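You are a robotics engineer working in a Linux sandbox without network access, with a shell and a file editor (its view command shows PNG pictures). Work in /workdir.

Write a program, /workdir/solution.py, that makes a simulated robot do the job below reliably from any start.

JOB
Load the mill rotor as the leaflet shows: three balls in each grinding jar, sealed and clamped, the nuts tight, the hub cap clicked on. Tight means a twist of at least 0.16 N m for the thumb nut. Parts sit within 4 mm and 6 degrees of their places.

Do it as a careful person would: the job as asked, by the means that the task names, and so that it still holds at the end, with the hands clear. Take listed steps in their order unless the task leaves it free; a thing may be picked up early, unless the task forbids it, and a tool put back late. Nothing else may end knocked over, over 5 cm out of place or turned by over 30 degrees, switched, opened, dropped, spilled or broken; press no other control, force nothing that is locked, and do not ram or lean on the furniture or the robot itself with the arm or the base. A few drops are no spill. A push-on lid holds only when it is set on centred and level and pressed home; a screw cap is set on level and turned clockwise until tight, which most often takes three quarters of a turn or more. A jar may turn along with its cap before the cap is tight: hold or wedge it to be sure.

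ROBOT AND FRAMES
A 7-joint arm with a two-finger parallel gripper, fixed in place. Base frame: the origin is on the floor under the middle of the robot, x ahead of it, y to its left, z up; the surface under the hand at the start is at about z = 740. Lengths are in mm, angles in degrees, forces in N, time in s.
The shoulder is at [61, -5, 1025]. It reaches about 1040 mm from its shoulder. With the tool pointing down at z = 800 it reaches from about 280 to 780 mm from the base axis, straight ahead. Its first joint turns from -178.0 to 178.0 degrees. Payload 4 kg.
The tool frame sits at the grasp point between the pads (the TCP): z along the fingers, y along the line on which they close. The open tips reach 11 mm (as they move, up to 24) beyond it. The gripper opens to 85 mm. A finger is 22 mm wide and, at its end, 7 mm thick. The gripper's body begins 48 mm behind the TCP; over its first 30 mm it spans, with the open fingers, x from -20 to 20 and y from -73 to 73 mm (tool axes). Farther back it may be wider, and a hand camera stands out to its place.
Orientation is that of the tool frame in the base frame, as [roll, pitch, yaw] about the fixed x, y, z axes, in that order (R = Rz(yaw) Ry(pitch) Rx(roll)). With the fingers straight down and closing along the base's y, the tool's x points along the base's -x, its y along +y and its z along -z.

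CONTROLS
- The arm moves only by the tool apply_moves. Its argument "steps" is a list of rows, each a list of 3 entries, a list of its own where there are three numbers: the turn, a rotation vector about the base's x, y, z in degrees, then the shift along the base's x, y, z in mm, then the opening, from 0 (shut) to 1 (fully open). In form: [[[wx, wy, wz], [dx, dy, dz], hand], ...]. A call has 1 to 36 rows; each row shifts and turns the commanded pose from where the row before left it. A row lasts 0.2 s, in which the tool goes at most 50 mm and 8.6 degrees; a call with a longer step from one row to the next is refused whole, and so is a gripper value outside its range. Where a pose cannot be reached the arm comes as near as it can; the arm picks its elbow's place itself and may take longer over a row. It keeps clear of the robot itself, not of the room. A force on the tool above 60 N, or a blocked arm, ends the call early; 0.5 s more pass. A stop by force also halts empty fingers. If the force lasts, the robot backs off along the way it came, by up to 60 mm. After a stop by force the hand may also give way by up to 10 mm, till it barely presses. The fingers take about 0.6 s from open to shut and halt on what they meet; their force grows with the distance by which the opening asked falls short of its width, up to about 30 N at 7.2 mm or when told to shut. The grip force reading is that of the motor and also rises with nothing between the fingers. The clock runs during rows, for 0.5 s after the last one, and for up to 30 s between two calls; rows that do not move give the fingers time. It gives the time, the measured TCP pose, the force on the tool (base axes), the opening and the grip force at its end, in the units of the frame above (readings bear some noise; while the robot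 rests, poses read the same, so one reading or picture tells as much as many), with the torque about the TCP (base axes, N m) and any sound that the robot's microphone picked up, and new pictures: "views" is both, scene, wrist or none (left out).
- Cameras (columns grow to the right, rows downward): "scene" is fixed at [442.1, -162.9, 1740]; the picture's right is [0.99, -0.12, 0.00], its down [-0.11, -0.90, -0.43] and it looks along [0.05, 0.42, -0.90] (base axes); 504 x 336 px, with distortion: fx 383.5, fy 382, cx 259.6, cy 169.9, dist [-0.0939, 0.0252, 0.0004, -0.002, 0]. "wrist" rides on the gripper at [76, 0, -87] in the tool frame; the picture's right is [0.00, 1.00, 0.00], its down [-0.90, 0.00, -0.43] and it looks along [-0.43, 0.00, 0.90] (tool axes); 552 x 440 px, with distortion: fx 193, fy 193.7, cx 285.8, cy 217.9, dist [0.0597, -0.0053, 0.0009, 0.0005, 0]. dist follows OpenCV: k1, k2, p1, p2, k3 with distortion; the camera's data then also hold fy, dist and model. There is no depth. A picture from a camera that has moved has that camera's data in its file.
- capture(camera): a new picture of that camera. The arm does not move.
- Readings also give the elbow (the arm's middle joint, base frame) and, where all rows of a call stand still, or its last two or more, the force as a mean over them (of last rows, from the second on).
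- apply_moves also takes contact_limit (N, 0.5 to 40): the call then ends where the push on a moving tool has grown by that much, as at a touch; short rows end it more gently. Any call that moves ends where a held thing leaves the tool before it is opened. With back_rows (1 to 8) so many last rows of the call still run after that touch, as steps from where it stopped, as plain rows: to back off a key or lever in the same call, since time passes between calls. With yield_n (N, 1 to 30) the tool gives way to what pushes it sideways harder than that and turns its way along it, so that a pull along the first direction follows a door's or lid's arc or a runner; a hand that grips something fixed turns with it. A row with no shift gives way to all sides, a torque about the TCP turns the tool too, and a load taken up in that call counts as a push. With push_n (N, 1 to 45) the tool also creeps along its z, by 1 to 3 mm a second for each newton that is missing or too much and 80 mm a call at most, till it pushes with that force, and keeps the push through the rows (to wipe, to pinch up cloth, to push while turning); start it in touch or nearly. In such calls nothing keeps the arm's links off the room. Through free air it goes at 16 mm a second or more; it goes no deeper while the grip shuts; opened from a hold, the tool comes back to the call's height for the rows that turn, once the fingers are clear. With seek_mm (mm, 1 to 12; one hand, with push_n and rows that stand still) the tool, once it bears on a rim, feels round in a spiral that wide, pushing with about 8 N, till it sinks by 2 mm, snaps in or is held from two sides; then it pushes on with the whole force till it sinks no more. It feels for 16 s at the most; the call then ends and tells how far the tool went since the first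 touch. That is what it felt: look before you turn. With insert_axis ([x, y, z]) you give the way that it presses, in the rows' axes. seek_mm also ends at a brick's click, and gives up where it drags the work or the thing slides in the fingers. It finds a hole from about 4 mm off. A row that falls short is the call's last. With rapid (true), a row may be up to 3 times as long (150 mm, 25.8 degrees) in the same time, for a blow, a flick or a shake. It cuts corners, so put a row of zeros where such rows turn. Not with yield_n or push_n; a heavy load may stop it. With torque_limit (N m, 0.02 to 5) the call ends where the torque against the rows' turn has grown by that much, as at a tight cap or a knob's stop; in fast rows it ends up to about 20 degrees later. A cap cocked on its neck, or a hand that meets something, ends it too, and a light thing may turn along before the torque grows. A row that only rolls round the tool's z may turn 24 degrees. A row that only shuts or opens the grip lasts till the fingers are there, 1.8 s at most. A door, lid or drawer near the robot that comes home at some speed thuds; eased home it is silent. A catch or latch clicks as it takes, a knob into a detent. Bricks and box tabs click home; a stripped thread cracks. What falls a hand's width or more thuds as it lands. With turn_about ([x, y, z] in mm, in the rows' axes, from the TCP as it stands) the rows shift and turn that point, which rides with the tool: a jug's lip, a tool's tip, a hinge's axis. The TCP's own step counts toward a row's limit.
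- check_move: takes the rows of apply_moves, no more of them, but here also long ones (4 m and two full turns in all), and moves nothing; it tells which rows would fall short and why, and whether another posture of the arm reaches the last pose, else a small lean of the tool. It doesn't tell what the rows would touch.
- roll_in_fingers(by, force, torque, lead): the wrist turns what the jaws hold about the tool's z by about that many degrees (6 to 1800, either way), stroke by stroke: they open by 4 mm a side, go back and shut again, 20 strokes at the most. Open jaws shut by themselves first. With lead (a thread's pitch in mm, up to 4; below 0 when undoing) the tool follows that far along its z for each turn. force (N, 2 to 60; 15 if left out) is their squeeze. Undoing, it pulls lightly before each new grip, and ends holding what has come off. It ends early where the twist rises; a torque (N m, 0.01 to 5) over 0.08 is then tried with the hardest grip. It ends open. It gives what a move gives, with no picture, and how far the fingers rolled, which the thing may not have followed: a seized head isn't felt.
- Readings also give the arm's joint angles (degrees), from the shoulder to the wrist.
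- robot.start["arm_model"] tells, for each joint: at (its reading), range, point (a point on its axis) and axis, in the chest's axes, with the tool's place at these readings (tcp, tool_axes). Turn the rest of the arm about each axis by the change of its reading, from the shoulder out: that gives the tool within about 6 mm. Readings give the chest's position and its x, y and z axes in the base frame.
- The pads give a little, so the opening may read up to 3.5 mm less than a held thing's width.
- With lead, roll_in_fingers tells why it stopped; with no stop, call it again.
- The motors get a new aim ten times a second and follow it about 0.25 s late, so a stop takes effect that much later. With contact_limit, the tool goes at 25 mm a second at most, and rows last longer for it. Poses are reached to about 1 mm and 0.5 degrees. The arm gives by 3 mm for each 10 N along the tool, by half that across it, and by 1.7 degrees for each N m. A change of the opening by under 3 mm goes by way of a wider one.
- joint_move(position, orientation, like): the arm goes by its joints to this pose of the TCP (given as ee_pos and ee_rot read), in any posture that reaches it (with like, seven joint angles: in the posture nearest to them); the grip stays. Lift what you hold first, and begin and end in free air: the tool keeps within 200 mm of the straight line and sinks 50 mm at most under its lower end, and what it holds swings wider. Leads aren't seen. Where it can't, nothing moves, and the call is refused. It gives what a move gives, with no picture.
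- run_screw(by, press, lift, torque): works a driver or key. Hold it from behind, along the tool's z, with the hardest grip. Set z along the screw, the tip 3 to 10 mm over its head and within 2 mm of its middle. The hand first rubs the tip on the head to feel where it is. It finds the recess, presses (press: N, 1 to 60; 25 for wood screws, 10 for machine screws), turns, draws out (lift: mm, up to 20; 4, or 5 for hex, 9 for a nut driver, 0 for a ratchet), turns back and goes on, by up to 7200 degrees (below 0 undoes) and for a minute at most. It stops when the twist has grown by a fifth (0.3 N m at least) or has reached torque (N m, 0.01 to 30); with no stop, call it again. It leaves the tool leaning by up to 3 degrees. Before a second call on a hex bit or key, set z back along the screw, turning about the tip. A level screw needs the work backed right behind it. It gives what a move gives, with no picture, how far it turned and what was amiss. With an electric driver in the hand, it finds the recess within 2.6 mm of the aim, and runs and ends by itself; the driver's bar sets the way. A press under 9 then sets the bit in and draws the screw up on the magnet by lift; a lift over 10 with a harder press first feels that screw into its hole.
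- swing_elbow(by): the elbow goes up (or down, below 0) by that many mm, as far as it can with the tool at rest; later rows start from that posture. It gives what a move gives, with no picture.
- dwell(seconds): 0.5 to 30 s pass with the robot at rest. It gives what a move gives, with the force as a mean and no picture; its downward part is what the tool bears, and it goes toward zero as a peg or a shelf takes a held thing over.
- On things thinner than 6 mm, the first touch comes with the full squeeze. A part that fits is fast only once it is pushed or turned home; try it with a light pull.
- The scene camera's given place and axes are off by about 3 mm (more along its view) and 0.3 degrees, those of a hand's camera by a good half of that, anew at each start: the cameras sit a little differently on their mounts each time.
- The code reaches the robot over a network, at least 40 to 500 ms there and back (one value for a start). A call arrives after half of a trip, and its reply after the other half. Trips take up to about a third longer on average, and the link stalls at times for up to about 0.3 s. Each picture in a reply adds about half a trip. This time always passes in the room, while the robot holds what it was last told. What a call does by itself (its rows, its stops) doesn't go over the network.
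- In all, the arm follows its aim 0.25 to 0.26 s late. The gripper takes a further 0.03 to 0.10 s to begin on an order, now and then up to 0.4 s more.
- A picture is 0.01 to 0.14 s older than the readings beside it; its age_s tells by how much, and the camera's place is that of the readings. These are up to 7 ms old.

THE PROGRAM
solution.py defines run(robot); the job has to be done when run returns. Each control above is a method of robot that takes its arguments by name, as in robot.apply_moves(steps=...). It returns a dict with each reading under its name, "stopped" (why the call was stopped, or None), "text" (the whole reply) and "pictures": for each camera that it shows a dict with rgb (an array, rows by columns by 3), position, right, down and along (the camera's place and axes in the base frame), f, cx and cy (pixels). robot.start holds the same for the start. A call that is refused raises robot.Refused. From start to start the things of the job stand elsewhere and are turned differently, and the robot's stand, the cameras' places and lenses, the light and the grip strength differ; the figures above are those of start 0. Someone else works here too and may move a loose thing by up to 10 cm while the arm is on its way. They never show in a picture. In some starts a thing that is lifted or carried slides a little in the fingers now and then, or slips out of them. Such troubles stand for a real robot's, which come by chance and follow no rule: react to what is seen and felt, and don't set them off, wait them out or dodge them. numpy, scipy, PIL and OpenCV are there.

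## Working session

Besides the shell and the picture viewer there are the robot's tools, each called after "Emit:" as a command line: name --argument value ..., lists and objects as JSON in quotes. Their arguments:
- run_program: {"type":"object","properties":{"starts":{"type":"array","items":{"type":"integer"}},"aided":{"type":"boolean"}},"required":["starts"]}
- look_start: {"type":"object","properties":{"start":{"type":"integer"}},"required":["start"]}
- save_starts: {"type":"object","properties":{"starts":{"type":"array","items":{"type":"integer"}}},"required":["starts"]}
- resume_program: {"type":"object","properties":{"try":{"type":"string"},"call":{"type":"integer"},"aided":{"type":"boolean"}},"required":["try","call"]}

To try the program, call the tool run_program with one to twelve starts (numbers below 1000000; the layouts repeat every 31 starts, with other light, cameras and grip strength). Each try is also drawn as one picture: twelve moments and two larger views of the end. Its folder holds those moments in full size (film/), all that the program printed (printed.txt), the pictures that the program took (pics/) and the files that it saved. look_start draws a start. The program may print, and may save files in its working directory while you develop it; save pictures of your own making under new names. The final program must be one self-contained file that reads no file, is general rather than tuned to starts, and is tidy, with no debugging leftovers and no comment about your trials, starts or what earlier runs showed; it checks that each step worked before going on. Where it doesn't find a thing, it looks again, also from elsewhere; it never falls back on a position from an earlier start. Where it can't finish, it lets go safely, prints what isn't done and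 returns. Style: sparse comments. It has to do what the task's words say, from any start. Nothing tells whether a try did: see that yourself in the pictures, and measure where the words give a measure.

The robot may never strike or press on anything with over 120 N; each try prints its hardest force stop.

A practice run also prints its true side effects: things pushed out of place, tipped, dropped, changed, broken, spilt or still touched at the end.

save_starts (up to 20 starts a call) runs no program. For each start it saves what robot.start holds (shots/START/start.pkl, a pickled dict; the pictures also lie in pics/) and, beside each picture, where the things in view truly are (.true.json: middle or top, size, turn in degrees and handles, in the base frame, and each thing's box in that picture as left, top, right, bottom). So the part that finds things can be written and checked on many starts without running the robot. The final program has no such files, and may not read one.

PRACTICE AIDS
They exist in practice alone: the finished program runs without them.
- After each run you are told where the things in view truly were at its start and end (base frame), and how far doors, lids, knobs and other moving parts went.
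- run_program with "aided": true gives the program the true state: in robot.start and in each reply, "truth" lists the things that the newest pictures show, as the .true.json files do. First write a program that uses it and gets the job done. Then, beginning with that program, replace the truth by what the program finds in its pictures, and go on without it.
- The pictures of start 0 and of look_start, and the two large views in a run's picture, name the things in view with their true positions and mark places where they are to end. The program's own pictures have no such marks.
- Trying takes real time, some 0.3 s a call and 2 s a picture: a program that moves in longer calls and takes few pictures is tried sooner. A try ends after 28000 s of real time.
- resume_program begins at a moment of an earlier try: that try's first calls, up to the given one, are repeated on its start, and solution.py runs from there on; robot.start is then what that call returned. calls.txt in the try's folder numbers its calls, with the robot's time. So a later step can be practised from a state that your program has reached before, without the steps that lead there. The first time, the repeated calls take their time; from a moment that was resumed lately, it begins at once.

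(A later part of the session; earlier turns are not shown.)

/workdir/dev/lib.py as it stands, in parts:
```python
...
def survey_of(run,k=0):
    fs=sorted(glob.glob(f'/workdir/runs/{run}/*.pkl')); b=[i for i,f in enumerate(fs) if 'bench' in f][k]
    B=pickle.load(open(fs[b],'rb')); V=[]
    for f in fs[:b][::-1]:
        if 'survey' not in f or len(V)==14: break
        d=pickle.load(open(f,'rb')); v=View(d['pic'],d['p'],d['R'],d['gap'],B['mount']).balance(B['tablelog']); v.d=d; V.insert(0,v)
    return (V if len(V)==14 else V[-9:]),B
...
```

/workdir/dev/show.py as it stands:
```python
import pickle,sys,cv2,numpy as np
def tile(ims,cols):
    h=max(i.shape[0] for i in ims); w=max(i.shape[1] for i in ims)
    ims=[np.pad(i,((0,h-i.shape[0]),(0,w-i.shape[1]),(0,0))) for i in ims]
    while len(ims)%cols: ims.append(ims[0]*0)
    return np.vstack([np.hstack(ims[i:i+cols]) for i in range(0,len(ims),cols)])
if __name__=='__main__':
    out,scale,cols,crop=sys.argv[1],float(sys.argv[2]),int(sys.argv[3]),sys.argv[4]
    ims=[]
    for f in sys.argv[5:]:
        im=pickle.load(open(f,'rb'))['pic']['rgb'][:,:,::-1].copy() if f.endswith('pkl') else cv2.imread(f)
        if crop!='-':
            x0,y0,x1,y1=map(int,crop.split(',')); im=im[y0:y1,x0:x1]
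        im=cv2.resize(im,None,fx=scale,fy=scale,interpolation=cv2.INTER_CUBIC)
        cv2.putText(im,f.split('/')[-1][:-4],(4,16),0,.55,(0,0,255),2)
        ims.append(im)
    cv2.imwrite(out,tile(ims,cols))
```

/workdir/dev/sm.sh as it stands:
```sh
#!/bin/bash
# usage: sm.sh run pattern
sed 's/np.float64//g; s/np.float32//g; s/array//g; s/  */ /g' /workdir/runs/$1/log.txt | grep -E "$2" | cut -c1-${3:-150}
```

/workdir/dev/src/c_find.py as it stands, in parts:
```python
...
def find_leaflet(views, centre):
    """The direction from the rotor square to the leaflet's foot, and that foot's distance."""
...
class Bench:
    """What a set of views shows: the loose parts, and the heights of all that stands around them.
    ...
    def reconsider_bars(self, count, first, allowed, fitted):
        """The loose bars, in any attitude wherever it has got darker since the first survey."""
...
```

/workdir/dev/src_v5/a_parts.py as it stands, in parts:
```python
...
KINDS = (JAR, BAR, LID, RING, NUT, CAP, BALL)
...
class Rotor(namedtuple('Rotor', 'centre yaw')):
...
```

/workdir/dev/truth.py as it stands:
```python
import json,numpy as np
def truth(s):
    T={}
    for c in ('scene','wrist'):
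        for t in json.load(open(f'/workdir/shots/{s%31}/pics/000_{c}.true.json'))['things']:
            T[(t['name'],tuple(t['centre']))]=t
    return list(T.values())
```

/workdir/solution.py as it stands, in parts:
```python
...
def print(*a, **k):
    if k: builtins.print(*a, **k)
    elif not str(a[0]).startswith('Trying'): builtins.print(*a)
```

Emit:
run_program --starts '[1,4,6,8,13,15,18,21,23,28]' --aided true

```text
start 1: the program ran to its end; ended at 805 s after 218 calls; force stops 0; side effects: none; picture: runs/035_start1/film.png
truly, at the start (base frame, mm): mill rotor middle [695.0, 294.0, 798.0], turned -43.0 degrees; grinding jar middle [583.0, 480.0, 767.0], turned -45.0 degrees; grinding ball middle [574.0, 105.0, 748.0], turned 163.0 degrees; grinding ball middle [395.0, 251.0, 748.0], turned 132.0 degrees; grinding ball middle [344.0, 292.0, 748.0], turned -14.0 degrees; seal ring middle [377.0, 368.0, 758.0], turned 41.0 degrees; grinding jar lid middle [541.0, 407.0, 751.0], turned 34.0 degrees; clamp bar middle [840.0, 235.0, 746.0], turned -44.0 degrees; grinding jar middle [553.0, 564.0, 767.0], turned 141.0 degrees; grinding ball middle [559.0, 339.0, 748.0], turned -52.0 degrees; grinding ball middle [458.0, 239.0, 748.0], turned -116.0 degrees; grinding ball middle [630.0, 136.0, 748.0], turned 92.0 degrees; seal ring middle [431.0, 306.0, 758.0], turned 41.0 degrees; grinding jar lid middle [445.0, 441.0, 751.0], turned 54.0 degrees; clamp bar middle [879.0, 191.0, 746.0], turned -28.0 degrees; hub cap middle [788.0, 84.0, 749.0], turned -106.0 degrees
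truly, at the end (base frame, mm): mill rotor middle [695.0, 294.0, 798.0], turned -43.0 degrees; grinding jar middle [737.0, 255.0, 791.0], turned 0.0 degrees; grinding ball middle [574.0, 105.0, 748.0], turned 163.0 degrees; grinding ball middle [395.0, 251.0, 748.0], turned 132.0 degrees; grinding ball middle [344.0, 292.0, 748.0], turned -14.0 degrees; seal ring middle [647.0, 238.0, 766.0], turned 31.0 degrees; grinding jar lid middle [541.0, 407.0, 751.0], turned 34.0 degrees; clamp bar middle [840.0, 235.0, 746.0], turned -44.0 degrees; grinding jar middle [652.0, 334.0, 791.0], turned 126.0 degrees; grinding ball middle [559.0, 339.0, 748.0], turned -52.0 degrees; grinding ball middle [458.0, 239.0, 748.0], turned -116.0 degrees; grinding ball middle [630.0, 136.0, 748.0], turned 92.0 degrees; seal ring middle [654.0, 240.0, 771.0], turned 90.0 degrees; grinding jar lid middle [445.0, 441.0, 751.0], turned 54.0 degrees; clamp bar middle [879.0, 191.0, 746.0], turned -28.0 degrees; hub cap middle [695.0, 294.0, 789.0], turned -102.0 degrees
left ['seal ring', 'seal ring', 'lid', 'lid'] {'lid': 1, 'seal ring': 0}

start 4: the program ran to its end; ended at 729 s after 256 calls; force stops 0; side effects: none; picture: runs/035_start4/film.png
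truly, at the start (base frame, mm): mill rotor middle [627.0, 349.0, 798.0], turned -47.0 degrees; grinding jar middle [527.0, 520.0, 767.0], turned 34.0 degrees; grinding ball middle [304.0, 328.0, 748.0], turned 138.0 degrees; grinding ball middle [561.0, 193.0, 756.0], turned -21.0 degrees; grinding ball middle [539.0, 105.0, 748.0], turned -128.0 degrees; seal ring middle [336.0, 421.0, 758.0], turned 37.0 degrees; grinding jar lid middle [468.0, 413.0, 751.0], turned 42.0 degrees; clamp bar middle [786.0, 237.0, 746.0], turned -46.0 degrees; grinding jar middle [414.0, 482.0, 767.0], turned -145.0 degrees; grinding ball middle [697.0, 213.0, 748.0], turned -116.0 degrees; grinding ball middle [429.0, 293.0, 748.0], turned 164.0 degrees; grinding ball middle [507.0, 122.0, 748.0], turned 24.0 degrees; seal ring middle [385.0, 356.0, 758.0], turned 37.0 degrees; grinding jar lid middle [455.0, 604.0, 751.0], turned 109.0 degrees; clamp bar middle [863.0, 216.0, 746.0], turned -45.0 degrees; hub cap middle [665.0, 173.0, 749.0], turned 146.0 degrees
truly, at the end (base frame, mm): mill rotor middle [627.0, 349.0, 798.0], turned -47.0 degrees; grinding jar middle [588.0, 391.0, 791.0], turned -55.0 degrees; grinding ball middle [561.0, 193.0, 756.0], turned -21.0 degrees; grinding ball middle [537.0, 105.0, 748.0], turned -133.0 degrees; seal ring middle [587.0, 390.0, 810.0], turned 34.0 degrees; grinding jar lid middle [666.0, 305.0, 824.0], turned 25.0 degrees; clamp bar middle [786.0, 237.0, 746.0], turned -46.0 degrees; grinding jar middle [666.0, 306.0, 791.0], turned -172.0 degrees; grinding ball middle [697.0, 213.0, 748.0], turned -116.0 degrees; grinding ball middle [429.0, 293.0, 748.0], turned 164.0 degrees; grinding ball middle [507.0, 122.0, 748.0],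 turned 24.0 degrees; seal ring middle [666.0, 306.0, 810.0], turned 36.0 degrees; grinding jar lid middle [589.0, 391.0, 824.0], turned 144.0 degrees; clamp bar middle [863.0, 216.0, 746.0], turned -45.0 degrees; hub cap middle [627.0, 349.0, 789.0], turned 148.0 degrees; thumb nut middle [642.0, 125.0, 748.0], turned 77.0 degrees
left [] {'jar': 0, 'seal ring': 0, 'lid': 0}

start 6: the program ran to its end; ended at 2017 s after 660 calls; force stops 0; side effects: bm nut0 on the floor; picture: runs/035_start6/film.png
truly, at the start (base frame, mm): mill rotor middle [616.0, 217.0, 798.0], turned -42.0 degrees; grinding jar middle [535.0, 349.0, 767.0], turned 36.0 degrees; grinding ball middle [580.0, 39.0, 748.0], turned 47.0 degrees; grinding ball middle [544.0, -23.0, 748.0], turned -31.0 degrees; grinding ball middle [342.0, 315.0, 748.0], turned 87.0 degrees; seal ring middle [299.0, 249.0, 758.0], turned 47.0 degrees; grinding jar lid middle [480.0, 291.0, 751.0], turned 45.0 degrees; clamp bar middle [730.0, 90.0, 746.0], turned 98.0 degrees; grinding jar middle [443.0, 389.0, 767.0], turned 92.0 degrees; grinding ball middle [598.0, 382.0, 748.0], turned -142.0 degrees; grinding ball middle [640.0, -112.0, 748.0], turned -66.0 degrees; grinding ball middle [422.0, 226.0, 748.0], turned -91.0 degrees; seal ring middle [359.0, 193.0, 758.0], turned 47.0 degrees; grinding jar lid middle [568.0, 552.0, 751.0], turned 73.0 degrees; clamp bar middle [828.0, 142.0, 746.0], turned 60.0 degrees; hub cap middle [443.0, 172.0, 749.0], turned -8.0 degrees
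truly, at the end (base frame, mm): mill rotor middle [616.0, 216.0, 798.0], turned -42.0 degrees; grinding jar middle [572.0, 256.0, 791.0], turned -8.0 degrees; grinding ball middle [580.0, 39.0, 748.0], turned 47.0 degrees; grinding ball middle [544.0, -23.0, 748.0], turned -31.0 degrees; grinding ball middle [342.0, 315.0, 748.0], turned 87.0 degrees; seal ring middle [571.0, 256.0, 810.0], turned 45.0 degrees; grinding jar lid middle [661.0, 177.0, 824.0], turned 47.0 degrees; clamp bar middle [660.0, 178.0, 841.0], turned 137.0 degrees; grinding jar middle [660.0, 177.0, 791.0], turned 92.0 degrees; grinding ball middle [640.0, -112.0, 748.0], turned -66.0 degrees; grinding ball middle [422.0, 226.0, 748.0], turned -91.0 degrees; seal ring middle [660.0, 178.0, 810.0], turned 46.0 degrees; grinding jar lid middle [571.0, 257.0, 824.0], turned 74.0 degrees; clamp bar middle [573.0, 255.0, 841.0], turned 138.0 degrees; hub cap middle [616.0, 216.0, 789.0], turned -6.0 degrees; thumb nut middle [544.0, 223.0, 856.0], turned -179.0 degrees
left ['thumb nut'] {'clamp bar': 0, 'thumb nut': 0, 'jar': 0}

start 8: the program ran to its end; ended at 500 s after 212 calls; force stops 0; side effects: none; picture: runs/035_start8/film.png
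truly, at the start (base frame, mm): mill rotor middle [628.0, 271.0, 798.0], turned -46.0 degrees; grinding jar middle [532.0, 411.0, 767.0], turned 48.0 degrees; grinding ball middle [565.0, 457.0, 748.0], turned -122.0 degrees; grinding ball middle [441.0, 236.0, 748.0], turned 148.0 degrees; grinding ball middle [684.0, 99.0, 748.0], turned -180.0 degrees; seal ring middle [331.0, 332.0, 758.0], turned 57.0 degrees; grinding jar lid middle [475.0, 347.0, 751.0], turned 39.0 degrees; clamp bar middle [809.0, 192.0, 746.0], turned -54.0 degrees; grinding jar middle [484.0, 499.0, 767.0], turned -172.0 degrees; grinding ball middle [400.0, 194.0, 748.0], turned 64.0 degrees; grinding ball middle [668.0, -20.0, 748.0], turned -131.0 degrees; grinding ball middle [511.0, 197.0, 756.0], turned 113.0 degrees; seal ring middle [399.0, 287.0, 758.0], turned 57.0 degrees; grinding jar lid middle [412.0, 418.0, 751.0], turned 130.0 degrees; clamp bar middle [853.0, 144.0, 746.0], turned -39.0 degrees; hub cap middle [563.0, 57.0, 749.0], turned -173.0 degrees
truly, at the end (base frame, mm): mill rotor middle [628.0, 271.0, 798.0], turned -46.0 degrees; grinding jar middle [670.0, 230.0, 791.0], turned 62.0 degrees; grinding ball middle [565.0, 457.0, 748.0], turned -122.0 degrees; grinding ball middle [428.0, 218.0, 748.0], turned 121.0 degrees; grinding ball middle [684.0, 99.0, 748.0], turned -180.0 degrees; seal ring middle [589.0, 313.0, 810.0], turned -141.0 degrees; grinding jar lid middle [590.0, 313.0, 824.0], turned 40.0 degrees; clamp bar middle [670.0, 230.0, 841.0], turned -46.0 degrees; grinding ball middle [400.0, 194.0, 748.0], turned 64.0 degrees; grinding ball middle [668.0, -20.0, 748.0], turned -131.0 degrees; grinding ball middle [511.0, 197.0, 756.0],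 turned 113.0 degrees; seal ring middle [670.0, 230.0, 810.0], turned -7.0 degrees; grinding jar lid middle [669.0, 230.0, 824.0], turned 130.0 degrees; clamp bar middle [589.0, 313.0, 841.0], turned -45.0 degrees; hub cap middle [628.0, 271.0, 789.0], turned -174.0 degrees; thumb nut middle [615.0, 35.0, 748.0], turned 171.0 degrees
left [] {'clamp bar': 0, 'seal ring': 0}

start 13: the program ran to its end; ended at 1655 s after 592 calls; force stops 0; side effects: none; picture: runs/035_start13/film.png
truly, at the start (base frame, mm): mill rotor middle [517.0, 232.0, 798.0], turned -42.0 degrees; grinding jar middle [438.0, 388.0, 767.0], turned 76.0 degrees; grinding ball middle [301.0, 130.0, 748.0], turned 180.0 degrees; grinding ball middle [317.0, 204.0, 748.0], turned 90.0 degrees; grinding ball middle [437.0, 108.0, 756.0], turned 125.0 degrees; seal ring middle [214.0, 307.0, 758.0], turned 46.0 degrees; grinding jar lid middle [364.0, 322.0, 751.0], turned -166.0 degrees; clamp bar middle [653.0, 162.0, 746.0], turned -49.0 degrees; grinding jar middle [412.0, 521.0, 767.0], turned -179.0 degrees; grinding ball middle [665.0, 59.0, 748.0], turned 39.0 degrees; grinding ball middle [286.0, 172.0, 748.0], turned 102.0 degrees; seal ring middle [273.0, 250.0, 758.0], turned 46.0 degrees; clamp bar middle [746.0, 109.0, 746.0], turned -41.0 degrees; hub cap middle [536.0, 40.0, 749.0], turned -175.0 degrees; thumb nut middle [626.0, 12.0, 748.0], turned -119.0 degrees; thumb nut middle [467.0, -10.0, 748.0], turned 146.0 degrees
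truly, at the end (base frame, mm): mill rotor middle [517.0, 232.0, 798.0], turned -43.0 degrees; grinding jar middle [560.0, 193.0, 791.0], turned 66.0 degrees; grinding ball middle [301.0, 130.0, 748.0], turned 180.0 degrees; grinding ball middle [317.0, 204.0, 748.0], turned 90.0 degrees; grinding ball middle [437.0, 108.0, 756.0], turned 125.0 degrees; seal ring middle [560.0, 192.0, 810.0], turned 43.0 degrees; grinding jar lid middle [561.0, 193.0, 824.0], turned -167.0 degrees; clamp bar middle [474.0, 272.0, 841.0], turned -43.0 degrees; grinding jar middle [475.0, 271.0, 791.0], turned -176.0 degrees; grinding ball middle [665.0, 59.0, 748.0], turned 39.0 degrees; grinding ball middle [361.0, 425.0, 748.0], turned 34.0 degrees; grinding ball middle [286.0, 172.0, 748.0], turned 102.0 degrees; seal ring middle [475.0, 271.0, 810.0], turned 44.0 degrees; grinding jar lid middle [475.0, 272.0, 824.0], turned 131.0 degrees; clamp bar middle [560.0, 192.0, 841.0], turned -42.0 degrees; hub cap middle [517.0, 232.0, 789.0], turned -174.0 degrees
left [] {'thumb nut': 0, 'clamp bar': 0}

start 15: the program ran to its end; ended at 1114 s after 428 calls; force stops 0; side effects: none; picture: runs/035_start15/film.png
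truly, at the start (base frame, mm): mill rotor middle [632.0, 215.0, 798.0], turned -46.0 degrees; grinding jar middle [562.0, 394.0, 767.0], turned 162.0 degrees; grinding ball middle [301.0, 207.0, 748.0], turned 169.0 degrees; grinding ball middle [534.0, 114.0, 756.0], turned 177.0 degrees; grinding ball middle [593.0, 42.0, 756.0], turned 74.0 degrees; seal ring middle [333.0, 273.0, 758.0], turned 67.0 degrees; grinding jar lid middle [478.0, 299.0, 751.0], turned 40.0 degrees; clamp bar middle [771.0, 136.0, 746.0], turned -46.0 degrees; grinding jar middle [449.0, 467.0, 767.0], turned 95.0 degrees; grinding ball middle [488.0, 20.0, 748.0], turned -74.0 degrees; grinding ball middle [427.0, 119.0, 748.0], turned -13.0 degrees; grinding ball middle [444.0, 42.0, 748.0], turned 143.0 degrees; seal ring middle [408.0, 241.0, 758.0], turned 67.0 degrees; grinding jar lid middle [417.0, 368.0, 751.0], turned 50.0 degrees; clamp bar middle [787.0, 71.0, 746.0], turned 129.0 degrees; hub cap middle [590.0, -69.0, 749.0], turned 29.0 degrees
truly, at the end (base frame, mm): mill rotor middle [632.0, 215.0, 798.0], turned -46.0 degrees; grinding jar middle [673.0, 174.0, 791.0], turned 146.0 degrees; grinding ball middle [301.0, 207.0, 748.0], turned 169.0 degrees; grinding ball middle [534.0, 114.0, 756.0], turned 177.0 degrees; grinding ball middle [593.0, 42.0, 756.0], turned 74.0 degrees; seal ring middle [594.0, 257.0, 810.0], turned 98.0 degrees; grinding jar lid middle [674.0, 173.0, 824.0], turned 40.0 degrees; clamp bar middle [592.0, 257.0, 841.0], turned -46.0 degrees; grinding jar middle [593.0, 257.0, 791.0], turned 71.0 degrees; grinding ball middle [488.0, 20.0, 748.0], turned -74.0 degrees; grinding ball middle [427.0, 119.0, 748.0], turned -13.0 degrees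; grinding ball middle [444.0, 42.0, 748.0], turned 143.0 degrees; seal ring middle [673.0, 174.0, 810.0], turned 66.0 degrees; grinding jar lid middle [594.0, 257.0, 824.0], turned 70.0 degrees; clamp bar middle [673.0, 174.0, 841.0], turned 134.0 degrees; hub cap middle [632.0, 215.0, 789.0], turned 28.0 degrees
left [] {'thumb nut': 0, 'clamp bar': 2}

start 18: the program ran to its end; ended at 1174 s after 448 calls; force stops 0; side effects: none; picture: runs/035_start18/film.png
truly, at the start (base frame, mm): mill rotor middle [628.0, 277.0, 798.0], turned -45.0 degrees; grinding jar middle [557.0, 414.0, 767.0], turned -43.0 degrees; grinding ball middle [272.0, 280.0, 748.0], turned -42.0 degrees; grinding ball middle [594.0, 113.0, 748.0], turned -107.0 degrees; grinding ball middle [430.0, 174.0, 756.0], turned -126.0 degrees; seal ring middle [318.0, 330.0, 758.0], turned 41.0 degrees; grinding jar lid middle [460.0, 348.0, 751.0], turned 16.0 degrees; clamp bar middle [692.0, 141.0, 746.0], turned 141.0 degrees; grinding jar middle [477.0, 499.0, 767.0], turned 72.0 degrees; grinding ball middle [492.0, 136.0, 756.0], turned -25.0 degrees; grinding ball middle [622.0, 71.0, 748.0], turned -143.0 degrees; grinding ball middle [638.0, 39.0, 748.0], turned -133.0 degrees; seal ring middle [372.0, 268.0, 758.0], turned 41.0 degrees; grinding jar lid middle [535.0, 570.0, 751.0], turned -172.0 degrees; clamp bar middle [811.0, 107.0, 746.0], turned -49.0 degrees; hub cap middle [613.0, -23.0, 749.0], turned -112.0 degrees
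truly, at the end (base frame, mm): mill rotor middle [628.0, 277.0, 798.0], turned -45.0 degrees; grinding jar middle [587.0, 318.0, 791.0], turned -32.0 degrees; grinding ball middle [594.0, 113.0, 748.0], turned -107.0 degrees; grinding ball middle [430.0, 174.0, 756.0], turned -126.0 degrees; seal ring middle [586.0, 317.0, 810.0], turned 14.0 degrees; grinding jar lid middle [670.0, 238.0, 824.0], turned 16.0 degrees; clamp bar middle [670.0, 236.0, 841.0], turned 135.0 degrees; grinding jar middle [670.0, 237.0, 791.0], turned 68.0 degrees; grinding ball middle [492.0, 136.0, 756.0], turned -25.0 degrees; grinding ball middle [611.0, 72.0, 748.0], turned -131.0 degrees; grinding ball middle [638.0, 39.0, 748.0], turned -133.0 degrees; seal ring middle [670.0, 237.0, 810.0], turned 41.0 degrees; grinding jar lid middle [588.0, 318.0, 824.0], turned -172.0 degrees; clamp bar middle [588.0, 319.0, 841.0], turned -45.0 degrees; hub cap middle [628.0, 277.0, 789.0], turned -113.0 degrees; thumb nut middle [638.0, 206.0, 856.0], turned -100.0 degrees
left [] {'thumb nut': 0, 'seal ring': 0}

start 21: the program ran to its end; ended at 650 s after 279 calls; force stops 0; side effects: none; picture: runs/035_start21/film.png
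truly, at the start (base frame, mm): mill rotor middle [651.0, 219.0, 798.0], turned -47.0 degrees; grinding jar middle [520.0, 347.0, 767.0], turned -37.0 degrees; grinding ball middle [411.0, 135.0, 748.0], turned -1.0 degrees; grinding ball middle [475.0, 165.0, 748.0], turned 84.0 degrees; grinding ball middle [525.0, -32.0, 748.0], turned 91.0 degrees; seal ring middle [327.0, 276.0, 758.0], turned 41.0 degrees; grinding jar lid middle [459.0, 276.0, 751.0], turned -71.0 degrees; clamp bar middle [792.0, 124.0, 746.0], turned 139.0 degrees; grinding jar middle [474.0, 427.0, 767.0], turned -104.0 degrees; grinding ball middle [447.0, 59.0, 748.0], turned 5.0 degrees; grinding ball middle [363.0, 335.0, 748.0], turned 36.0 degrees; grinding ball middle [682.0, -59.0, 748.0], turned 116.0 degrees; seal ring middle [381.0, 214.0, 758.0], turned 41.0 degrees; grinding jar lid middle [421.0, 350.0, 751.0], turned 45.0 degrees; clamp bar middle [839.0, 81.0, 746.0], turned -39.0 degrees; hub cap middle [734.0, -49.0, 749.0], turned 126.0 degrees
truly, at the end (base frame, mm): mill rotor middle [651.0, 219.0, 798.0], turned -47.0 degrees; grinding jar middle [691.0, 175.0, 791.0], turned 12.0 degrees; grinding ball middle [411.0, 135.0, 748.0], turned -1.0 degrees; grinding ball middle [475.0, 165.0, 748.0], turned 84.0 degrees; grinding ball middle [525.0, -32.0, 748.0], turned 91.0 degrees; seal ring middle [692.0, 176.0, 810.0], turned 46.0 degrees; grinding jar lid middle [614.0, 261.0, 824.0], turned -17.0 degrees; clamp bar middle [611.0, 260.0, 841.0], turned 132.0 degrees; grinding jar middle [613.0, 261.0, 791.0], turned -104.0 degrees; grinding ball middle [447.0, 59.0, 748.0], turned 5.0 degrees; grinding ball middle [363.0, 335.0, 748.0], turned 36.0 degrees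; grinding ball middle [877.0, -30.0, 748.0], turned -22.0 degrees; seal ring middle [614.0, 261.0, 810.0], turned 43.0 degrees; grinding jar lid middle [692.0, 176.0, 824.0], turned 47.0 degrees; clamp bar middle [690.0, 175.0, 841.0], turned -47.0 degrees; hub cap middle [651.0, 219.0, 789.0], turned 126.0 degrees
left [] {'clamp bar': 1, 'lid': 0}

start 23: the program ran to its end; ended at 1269 s after 472 calls; force stops 0; side effects: none; picture: runs/035_start23/film.png
truly, at the start (base frame, mm): mill rotor middle [584.0, 244.0, 798.0], turned -48.0 degrees; grinding jar middle [539.0, 431.0, 767.0], turned -130.0 degrees; grinding ball middle [482.0, 70.0, 756.0], turned -85.0 degrees; grinding ball middle [243.0, 287.0, 748.0], turned -177.0 degrees; grinding ball middle [691.0, 45.0, 748.0], turned -116.0 degrees; seal ring middle [316.0, 244.0, 758.0], turned 45.0 degrees; grinding jar lid middle [451.0, 326.0, 751.0], turned 38.0 degrees; clamp bar middle [732.0, 176.0, 746.0], turned -33.0 degrees; grinding jar middle [472.0, 478.0, 767.0], turned 62.0 degrees; grinding ball middle [431.0, 426.0, 748.0], turned 64.0 degrees; grinding ball middle [681.0, 109.0, 748.0], turned 119.0 degrees; grinding ball middle [540.0, 37.0, 748.0], turned -74.0 degrees; seal ring middle [374.0, 187.0, 758.0], turned 45.0 degrees; grinding jar lid middle [377.0, 384.0, 751.0], turned 168.0 degrees; clamp bar middle [857.0, 152.0, 746.0], turned -50.0 degrees; hub cap middle [627.0, 3.0, 749.0], turned -43.0 degrees
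truly, at the end (base frame, mm): mill rotor middle [584.0, 244.0, 798.0], turned -48.0 degrees; grinding jar middle [624.0, 201.0, 791.0], turned 164.0 degrees; grinding ball middle [482.0, 70.0, 756.0], turned -85.0 degrees; grinding ball middle [243.0, 287.0, 748.0], turned -177.0 degrees; grinding ball middle [691.0, 45.0, 748.0], turned -116.0 degrees; grinding jar lid middle [545.0, 286.0, 824.0], turned 39.0 degrees; clamp bar middle [625.0, 201.0, 841.0], turned -48.0 degrees; grinding jar middle [544.0, 287.0, 791.0], turned 115.0 degrees; grinding ball middle [431.0, 426.0, 748.0], turned 64.0 degrees; grinding ball middle [681.0, 109.0, 748.0], turned 119.0 degrees; grinding ball middle [540.0, 37.0, 748.0], turned -74.0 degrees; seal ring middle [545.0, 286.0, 810.0], turned -15.0 degrees; grinding jar lid middle [623.0, 202.0, 824.0], turned 168.0 degrees; clamp bar middle [546.0, 287.0, 841.0], turned -48.0 degrees; hub cap middle [584.0, 244.0, 789.0], turned -43.0 degrees; thumb nut middle [577.0, 316.0, 856.0], turned -138.0 degrees
left [] {'seal ring': 0, 'jar': 0, 'thumb nut': 0}

start 28: the program did not end by itself; ended at 296 s after 114 calls; force stops 0; side effects: bm jar1 on the floor; picture: runs/035_start28/film.png
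truly, at the start (base frame, mm): mill rotor middle [515.0, 322.0, 798.0], turned -44.0 degrees; grinding jar middle [440.0, 485.0, 767.0], turned 136.0 degrees; grinding ball middle [524.0, 152.0, 748.0], turned 61.0 degrees; grinding ball middle [474.0, 119.0, 748.0], turned -1.0 degrees; grinding ball middle [734.0, 169.0, 748.0], turned 77.0 degrees; seal ring middle [219.0, 390.0, 758.0], turned 45.0 degrees; grinding jar lid middle [348.0, 387.0, 751.0], turned 147.0 degrees; clamp bar middle [649.0, 226.0, 746.0], turned -56.0 degrees; grinding jar middle [367.0, 537.0, 767.0], turned 113.0 degrees; grinding ball middle [256.0, 264.0, 748.0], turned 40.0 degrees; grinding ball middle [402.0, 433.0, 748.0], turned -86.0 degrees; grinding ball middle [597.0, 122.0, 748.0], turned -33.0 degrees; seal ring middle [277.0, 332.0, 758.0], turned 45.0 degrees; grinding jar lid middle [292.0, 451.0, 751.0], turned 1.0 degrees; clamp bar middle [671.0, 108.0, 746.0], turned 132.0 degrees; hub cap middle [329.0, 282.0, 749.0], turned -122.0 degrees
truly, at the end (base frame, mm): mill rotor middle [515.0, 322.0, 798.0], turned -44.0 degrees; grinding jar middle [556.0, 283.0, 791.0], turned 138.0 degrees; grinding ball middle [734.0, 169.0, 748.0], turned 77.0 degrees; seal ring middle [219.0, 390.0, 758.0], turned 45.0 degrees; grinding jar lid middle [348.0, 387.0, 751.0], turned 147.0 degrees; clamp bar middle [649.0, 226.0, 746.0], turned -56.0 degrees; grinding ball middle [256.0, 264.0, 748.0], turned 40.0 degrees; grinding ball middle [402.0, 433.0, 748.0], turned -86.0 degrees; grinding ball middle [597.0, 122.0, 748.0], turned -33.0 degrees; seal ring middle [277.0, 332.0, 758.0], turned 45.0 degrees; grinding jar lid middle [292.0, 451.0, 751.0], turned 1.0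 degrees; clamp bar middle [671.0, 108.0, 746.0], turned 132.0 degrees; hub cap middle [515.0, 322.0, 789.0], turned -118.0 degrees; thumb nut middle [514.0, 36.0, 748.0], turned -21.0 degrees; thumb nut middle [537.0, -35.0, 748.0], turned -132.0 degrees; thumb nut middle [541.0, 88.0, 748.0], turned -110.0 degrees
```

```bash
cd /workdir/dev; cat ../runs/035_start28/printed.txt | tail -8 | cut -c1-200; tail -3 ../runs/035_start28/calls.txt | cut -c1-200; tail -3 ../runs/035_start28/calls.log | cut -c1-200; ./sm.sh 035_start28 "DROP|TROUBLE|RIGHT|anyhow" 150 | tail; for s in 1 6; do echo == $s; ./sm.sh 035_start$s "DROP|TROUBLE|RIGHT|^grip" 130 | grep -A30 -m1 DROP | uniq | tail -22; done
```

```text
112 292.9 s apply_moves
113 294.7 s apply_moves
114 296.3 s apply_moves
106 292.9 5  [298.5 281.8 938.5] [180.0, -11.0, 50.0] F [-0.2, 0.7, 0.5] [-0.02, -0.03, 0.03] g 85.2 0.0 j [46, 9, -4, 120, 1, 40, 0]  
107 294.7 6  [397.3 387.  940.5] [-179.7, -21.3, 49.0] F [0.6, 0.7, -0.1] [0.05, 0.03, -0.01] g 85.2 0.1 j [48, 21, 0, 106, -1, 32, 1]  
108 296.3 5  [476.6 289.3 941.5] [-179.8, -20.8, 35.2] F [0.4, -0.4, 0.4] [0.0, -0.02, -0.03] g 85.2 0.1 j [37, 20, 3, 107, -3, 32, 4]  
anyhow jar [366.71 552.2 740. ] 0.26/135/-45 0.13/156/0 0.12/146/104 0.10/45/123 0.09/162/42 0.08/94/89
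anyhow jar [340.71 524.2 740. ] 0.25/135/-45 0.16/155/-171 0.14/96/48 0.13/157/-175 0.11/2/1 0.10/95/-113
TROUBLE no loose jar is to be seen 
anyhow jar [760.5 118.17 740. ] 0.23/133/22 0.23/54/145 0.22/165/124 0.22/94/-160 0.21/91/164 0.20/95/160
anyhow jar [580.58 260.09 740. ] 0.36/159/4 0.35/159/-26 0.34/173/35 0.34/2/-35 0.34/133/-42 0.32/90/-115
anyhow jar [580.58 260.09 748. ] 0.57/177/-89 0.39/2/120 0.38/154/-27 0.35/161/5 0.31/89/4 0.31/89/-40
anyhow jar [580.58 260.09 756. ] 0.41/15/154 0.40/15/118 0.33/89/-85 0.33/88/-29 0.32/87/-54 0.32/156/-91
anyhow jar [580.58 260.09 762. ] 0.54/2/107 0.38/155/-36 0.32/17/125 0.32/157/-95 0.29/135/-51 0.29/132/-43
anyhow jar [368.58 552.09 740. ] 0.14/92/134 0.13/92/134 0.13/135/-46 0.10/159/45 0.09/87/-45 0.09/159/42
TROUBLE no loose jar is to be seen 
== 1
DROP seal ring h 156 from rotor 80 call 51
TROUBLE dropped 
grip 52.5 54
DROP seal ring h 146 from rotor 64 call 75
TROUBLE dropped 
TROUBLE there is no way to take the seal ring 
== 6
grip 27.6 27.5
grip 22.0 22
grip 21.8 22
DROP clamp bar h 173 from rotor 58 call 164
TROUBLE dropped 
RIGHT clamp bar [615.15 271.02 789.77] -21 160 12.2 [22 2 14 24 45 0] 63 -> [453.52 389.29 769.43] 73 24 0
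grip 12.1 22
TROUBLE the fingers did not close on the clamp bar 
RIGHT clamp bar [612.79 261.67 783.5 ] 76 158 26.3 [12 12 7 8 45 0] 66 -> [464.92 391.32 771.25] 42 8 0
grip 11.8 12
grip 21.8 22
grip 28.7 28.5
DROP thumb nut h 170 from rotor 246 call 251
TROUBLE dropped 
grip 28.3 28.5
TROUBLE stopped in row 9: the held thing left the tool; the commanded pose is now the measured one 
grip 28.8 28.5
grip 27.6 28.5
RIGHT thumb nut [730.08 43.83 748. ] 180 -116 31.1 [28.4 2. 14. 55. 4. 0. ] 70 -> [432.93 362.67 768.62] 132 -35 -90.0
grip 28.7 28.4
RIGHT thumb nut [446.98 352.2 754.2 ] 90 -48 11.0 [ 28.4 6.2 14. -10. 8. 0. ] -48 -> [435.34 360.03 766.54] -48 60 19.971621320869
grip 28.9 28.4
```

```bash
cd /workdir/runs/035_start28; ls | grep -v pkl; tail -5 log.txt | cut -c1-160; ls -l --time-style=full-iso *.pkl log.txt calls.log printed.txt calls.txt film.png | awk '{print $7,$9}' | sort | tail -22 | cut -c1-8,19-; cat printed.txt; grep -n "bench\|TROUBLE\|DROP" log.txt | cut -c1-100; free -m; nproc
```

```text
calls.log
calls.txt
film
film.png
log.txt
pics
printed.txt
solution.py
TROUBLE no loose jar is to be seen 
calibrate [514.65 322.1  135.88  71.6   -0.78 -84.95 -19.96 -19.63  88.4 ] 0.76
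calibrate [514.61 322.1  135.96  71.64  -0.8  -84.78 -19.96 -19.63  88.4 ] 0.7
tray (136, 80) 0.8 136 [400.61 192.1 ]
tray (146, 64) 0.76 136 [248.61 360.1 ]
22:01:07 039_survey.pkl
22:01:09 040_survey.pkl
22:01:11 041_survey.pkl
22:01:12 042_survey.pkl
22:03:51 043_bench.pkl
22:04:02 044_survey.pkl
22:04:04 045_survey.pkl
22:04:06 046_survey.pkl
22:04:08 047_survey.pkl
22:04:12 048_survey.pkl
22:04:14 049_survey.pkl
22:04:15 050_survey.pkl
22:04:16 051_survey.pkl
22:04:17 052_survey.pkl
22:04:18 053_survey.pkl
22:04:19 054_survey.pkl
22:04:20 055_survey.pkl
22:04:22 056_survey.pkl
22:04:23 057_survey.pkl
22:04:24 calls.log
22:04:24 058_survey.pkl
22:04:31 log.txt
12:[10 bench t=36 call 13]
40:TROUBLE stopped in row 8: the held thing left the tool; the commanded pose is now the measured on
61:[27 bench t=146 call 64]
62:TROUBLE no loose jar is to be seen 
81:[43 bench t=223 call 86]
82:TROUBLE no loose jar is to be seen 
               total        used        free      shared  buff/cache   available
Mem:            3984         381        2881          13         967        3603
Swap:              0           0           0
2
```

```bash
cd /workdir/dev; dmesg 2>/dev/null | tail -3; cat /sys/fs/cgroup/memory.events 2>/dev/null; cat > t53.py <<'EOF'
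from lib import *
import lib,resource,tracemalloc; lib.log=lambda *a: None
rss=lambda: resource.getrusage(resource.RUSAGE_SELF).ru_maxrss//1024
print('base',rss())
V0,B=survey_of('035_start28',0); r=Rotor(*B['rotor']); print('views',rss())
W={k.name:k.count for k in KINDS}
first=Bench(V0,r,find_leaflet(V0[:3],r.centre),W,[]); print('first',rss())
V,B=survey_of('035_start28',2); print('views',len(V),rss())
import cProfile,pstats
W['jar']=1; W['hub cap']=0; p=cProfile.Profile(); p.enable()
b=Bench(V,r,find_leaflet(V[:3],r.centre),W,[],{'jar'},[],first); p.disable(); print('second',rss())
pstats.Stats(p).sort_stats('cumtime').print_stats(14)
b.reconsider_bars(3,first,b.rests[0],[]); print('bars',rss())
EOF
OMP_NUM_THREADS=1 python3 t53.py | grep -v "^$" | cut -c1-150
```

```text
base 82
views 167
first 317
views 14 317
second 453
         9165361 function calls (9159289 primitive calls) in 72.268 seconds
   Ordered by: cumulative time
   List reduced from 309 to 14 due to restriction <14>
   ncalls  tottime  percall  cumtime  percall filename:lineno(function)
        1    0.037    0.037   72.056   72.056 /workdir/dev/src/c_find.py:398(__init__)
        4    0.020    0.005   36.953    9.238 /workdir/dev/src/c_find.py:469(reconsider)
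     4374    3.090    0.001   27.710    0.006 /workdir/dev/src/b_view.py:56(tint)
    69678   15.191    0.000   27.008    0.000 /workdir/dev/src/b_view.py:79(project)
       60    0.327    0.005   26.932    0.449 /workdir/dev/src/c_find.py:29(mosaic)
       19    0.123    0.006   26.236    1.381 /workdir/dev/src/c_find.py:271(find_parts)
        3    0.000    0.000   19.421    6.474 /workdir/dev/src/c_find.py:447(find_fallen)
        6    0.007    0.001   19.420    3.237 /workdir/dev/src/c_find.py:181(find_anyhow)
      948    0.016    0.000   14.664    0.015 /workdir/dev/src/c_find.py:183(slid)
   217470   14.577    0.000   14.577    0.000 {method 'reduce' of 'numpy.ufunc' objects}
     1690    0.012    0.000   14.119    0.008 {built-in method builtins.sum}
     4582    0.525    0.000   14.100    0.003 /workdir/dev/src/c_find.py:185(<genexpr>)
     3634    0.437    0.000   10.571    0.003 /workdir/dev/src/b_view.py:104(edge_strength)
bars 453
```

```bash
cd /workdir/dev; for s in 4 8 13 15 18 21 23; do echo == $s; ./sm.sh 035_start$s "DROP|TROUBLE|RIGHT" 64 | grep -v "TROUBLE dropped" | sed 's/TROUBLE/T/' | tr '\n' ';'; echo; done
```

```text
== 4
DROP jar h 178 from rotor 49 call 34;RIGHT jar [495.74 527.49 767.3 ] 180 24 27.3 [51.8 28.8 14. 55. ;RIGHT jar [497.58 516. 765.94] 90 -41 6.2 [ 51.8 13.93 14. -25. ;DROP seal ring h 156 from rotor 121 call 118;DROP lid h 167 from rotor 82 call 172;T the lid has slipped ;T stopped in row 1: the held thing left the tool; the comm;
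== 8
DROP seal ring h 157 from rotor 83 call 50;DROP clamp bar h 172 from rotor 158 call 129;DROP clamp bar h 173 from rotor 110 call 154;
== 13
DROP clamp bar h 172 from rotor 79 call 115;DROP thumb nut h 170 from rotor 97 call 168;DROP thumb nut h 171 from rotor 124 call 192;RIGHT thumb nut [553.23 107.85 751.71] 14 -13 14.4 [ 28.4 2. 7. ;T the fingers do not get round the thumb nut ;T the fallen thumb nut is not where it was seen ;RIGHT thumb nut [554.81 113.71 754.29] 91 -103 10.2 [ 28.4 2. 14;RIGHT thumb nut [413.76 383.32 754.22] 90 137 8.9 [ 28.4 2.23 14;T the fallen thumb nut is not where it was seen ;RIGHT thumb nut [384.31 444.28 754.2 ] 90 -165 10.5 [ 28.4 2. 14;T the thumb nut is not where it was seen ;
== 15
DROP thumb nut h 169 from rotor 123 call 143;T the thumb nut is not where it was seen ;
== 18
DROP seal ring h 156 from rotor 57 call 57;DROP thumb nut h 170 from rotor 104 call 148;DROP thumb nut h 172 from rotor 96 call 172;RIGHT thumb nut [686.08 166.33 754.5 ] 92 42 46.2 [16 2 14 20 0 ;RIGHT thumb nut [456.74 336.84 754.2 ] 90 -50 10.4 [ 28.4 6.2 14;
== 21
DROP lid h 161 from rotor 51 call 89;RIGHT lid [598.13 195.22 773. ] 180 83 31.9 [51.6 3. 7. 55. 4. 0;RIGHT lid [657.18 -93.16 751. ] 180 145 26.9 [ 51.6 3. 14. -30. ;T the fallen lid is not where it was seen ;RIGHT lid [486.82 277.47 751. ] 180 -163 27.5 [ 51.6 3. 14. -35.;RIGHT lid [458.6 329.44 765.88] 92 115 7.7 [51.6 10.03 14. 50. 0;DROP clamp bar h 171 from rotor 95 call 224;
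== 23
T the jar is not where it was seen ;DROP jar h 175 from rotor 77 call 47;DROP seal ring h 158 from rotor 76 call 101;RIGHT seal ring [481.32 189.09 759.1 ] 23 -151 11.4 [54. 4.98 14;DROP thumb nut h 172 from rotor 117 call 209;T the thumb nut has shifted in the fingers ;
```

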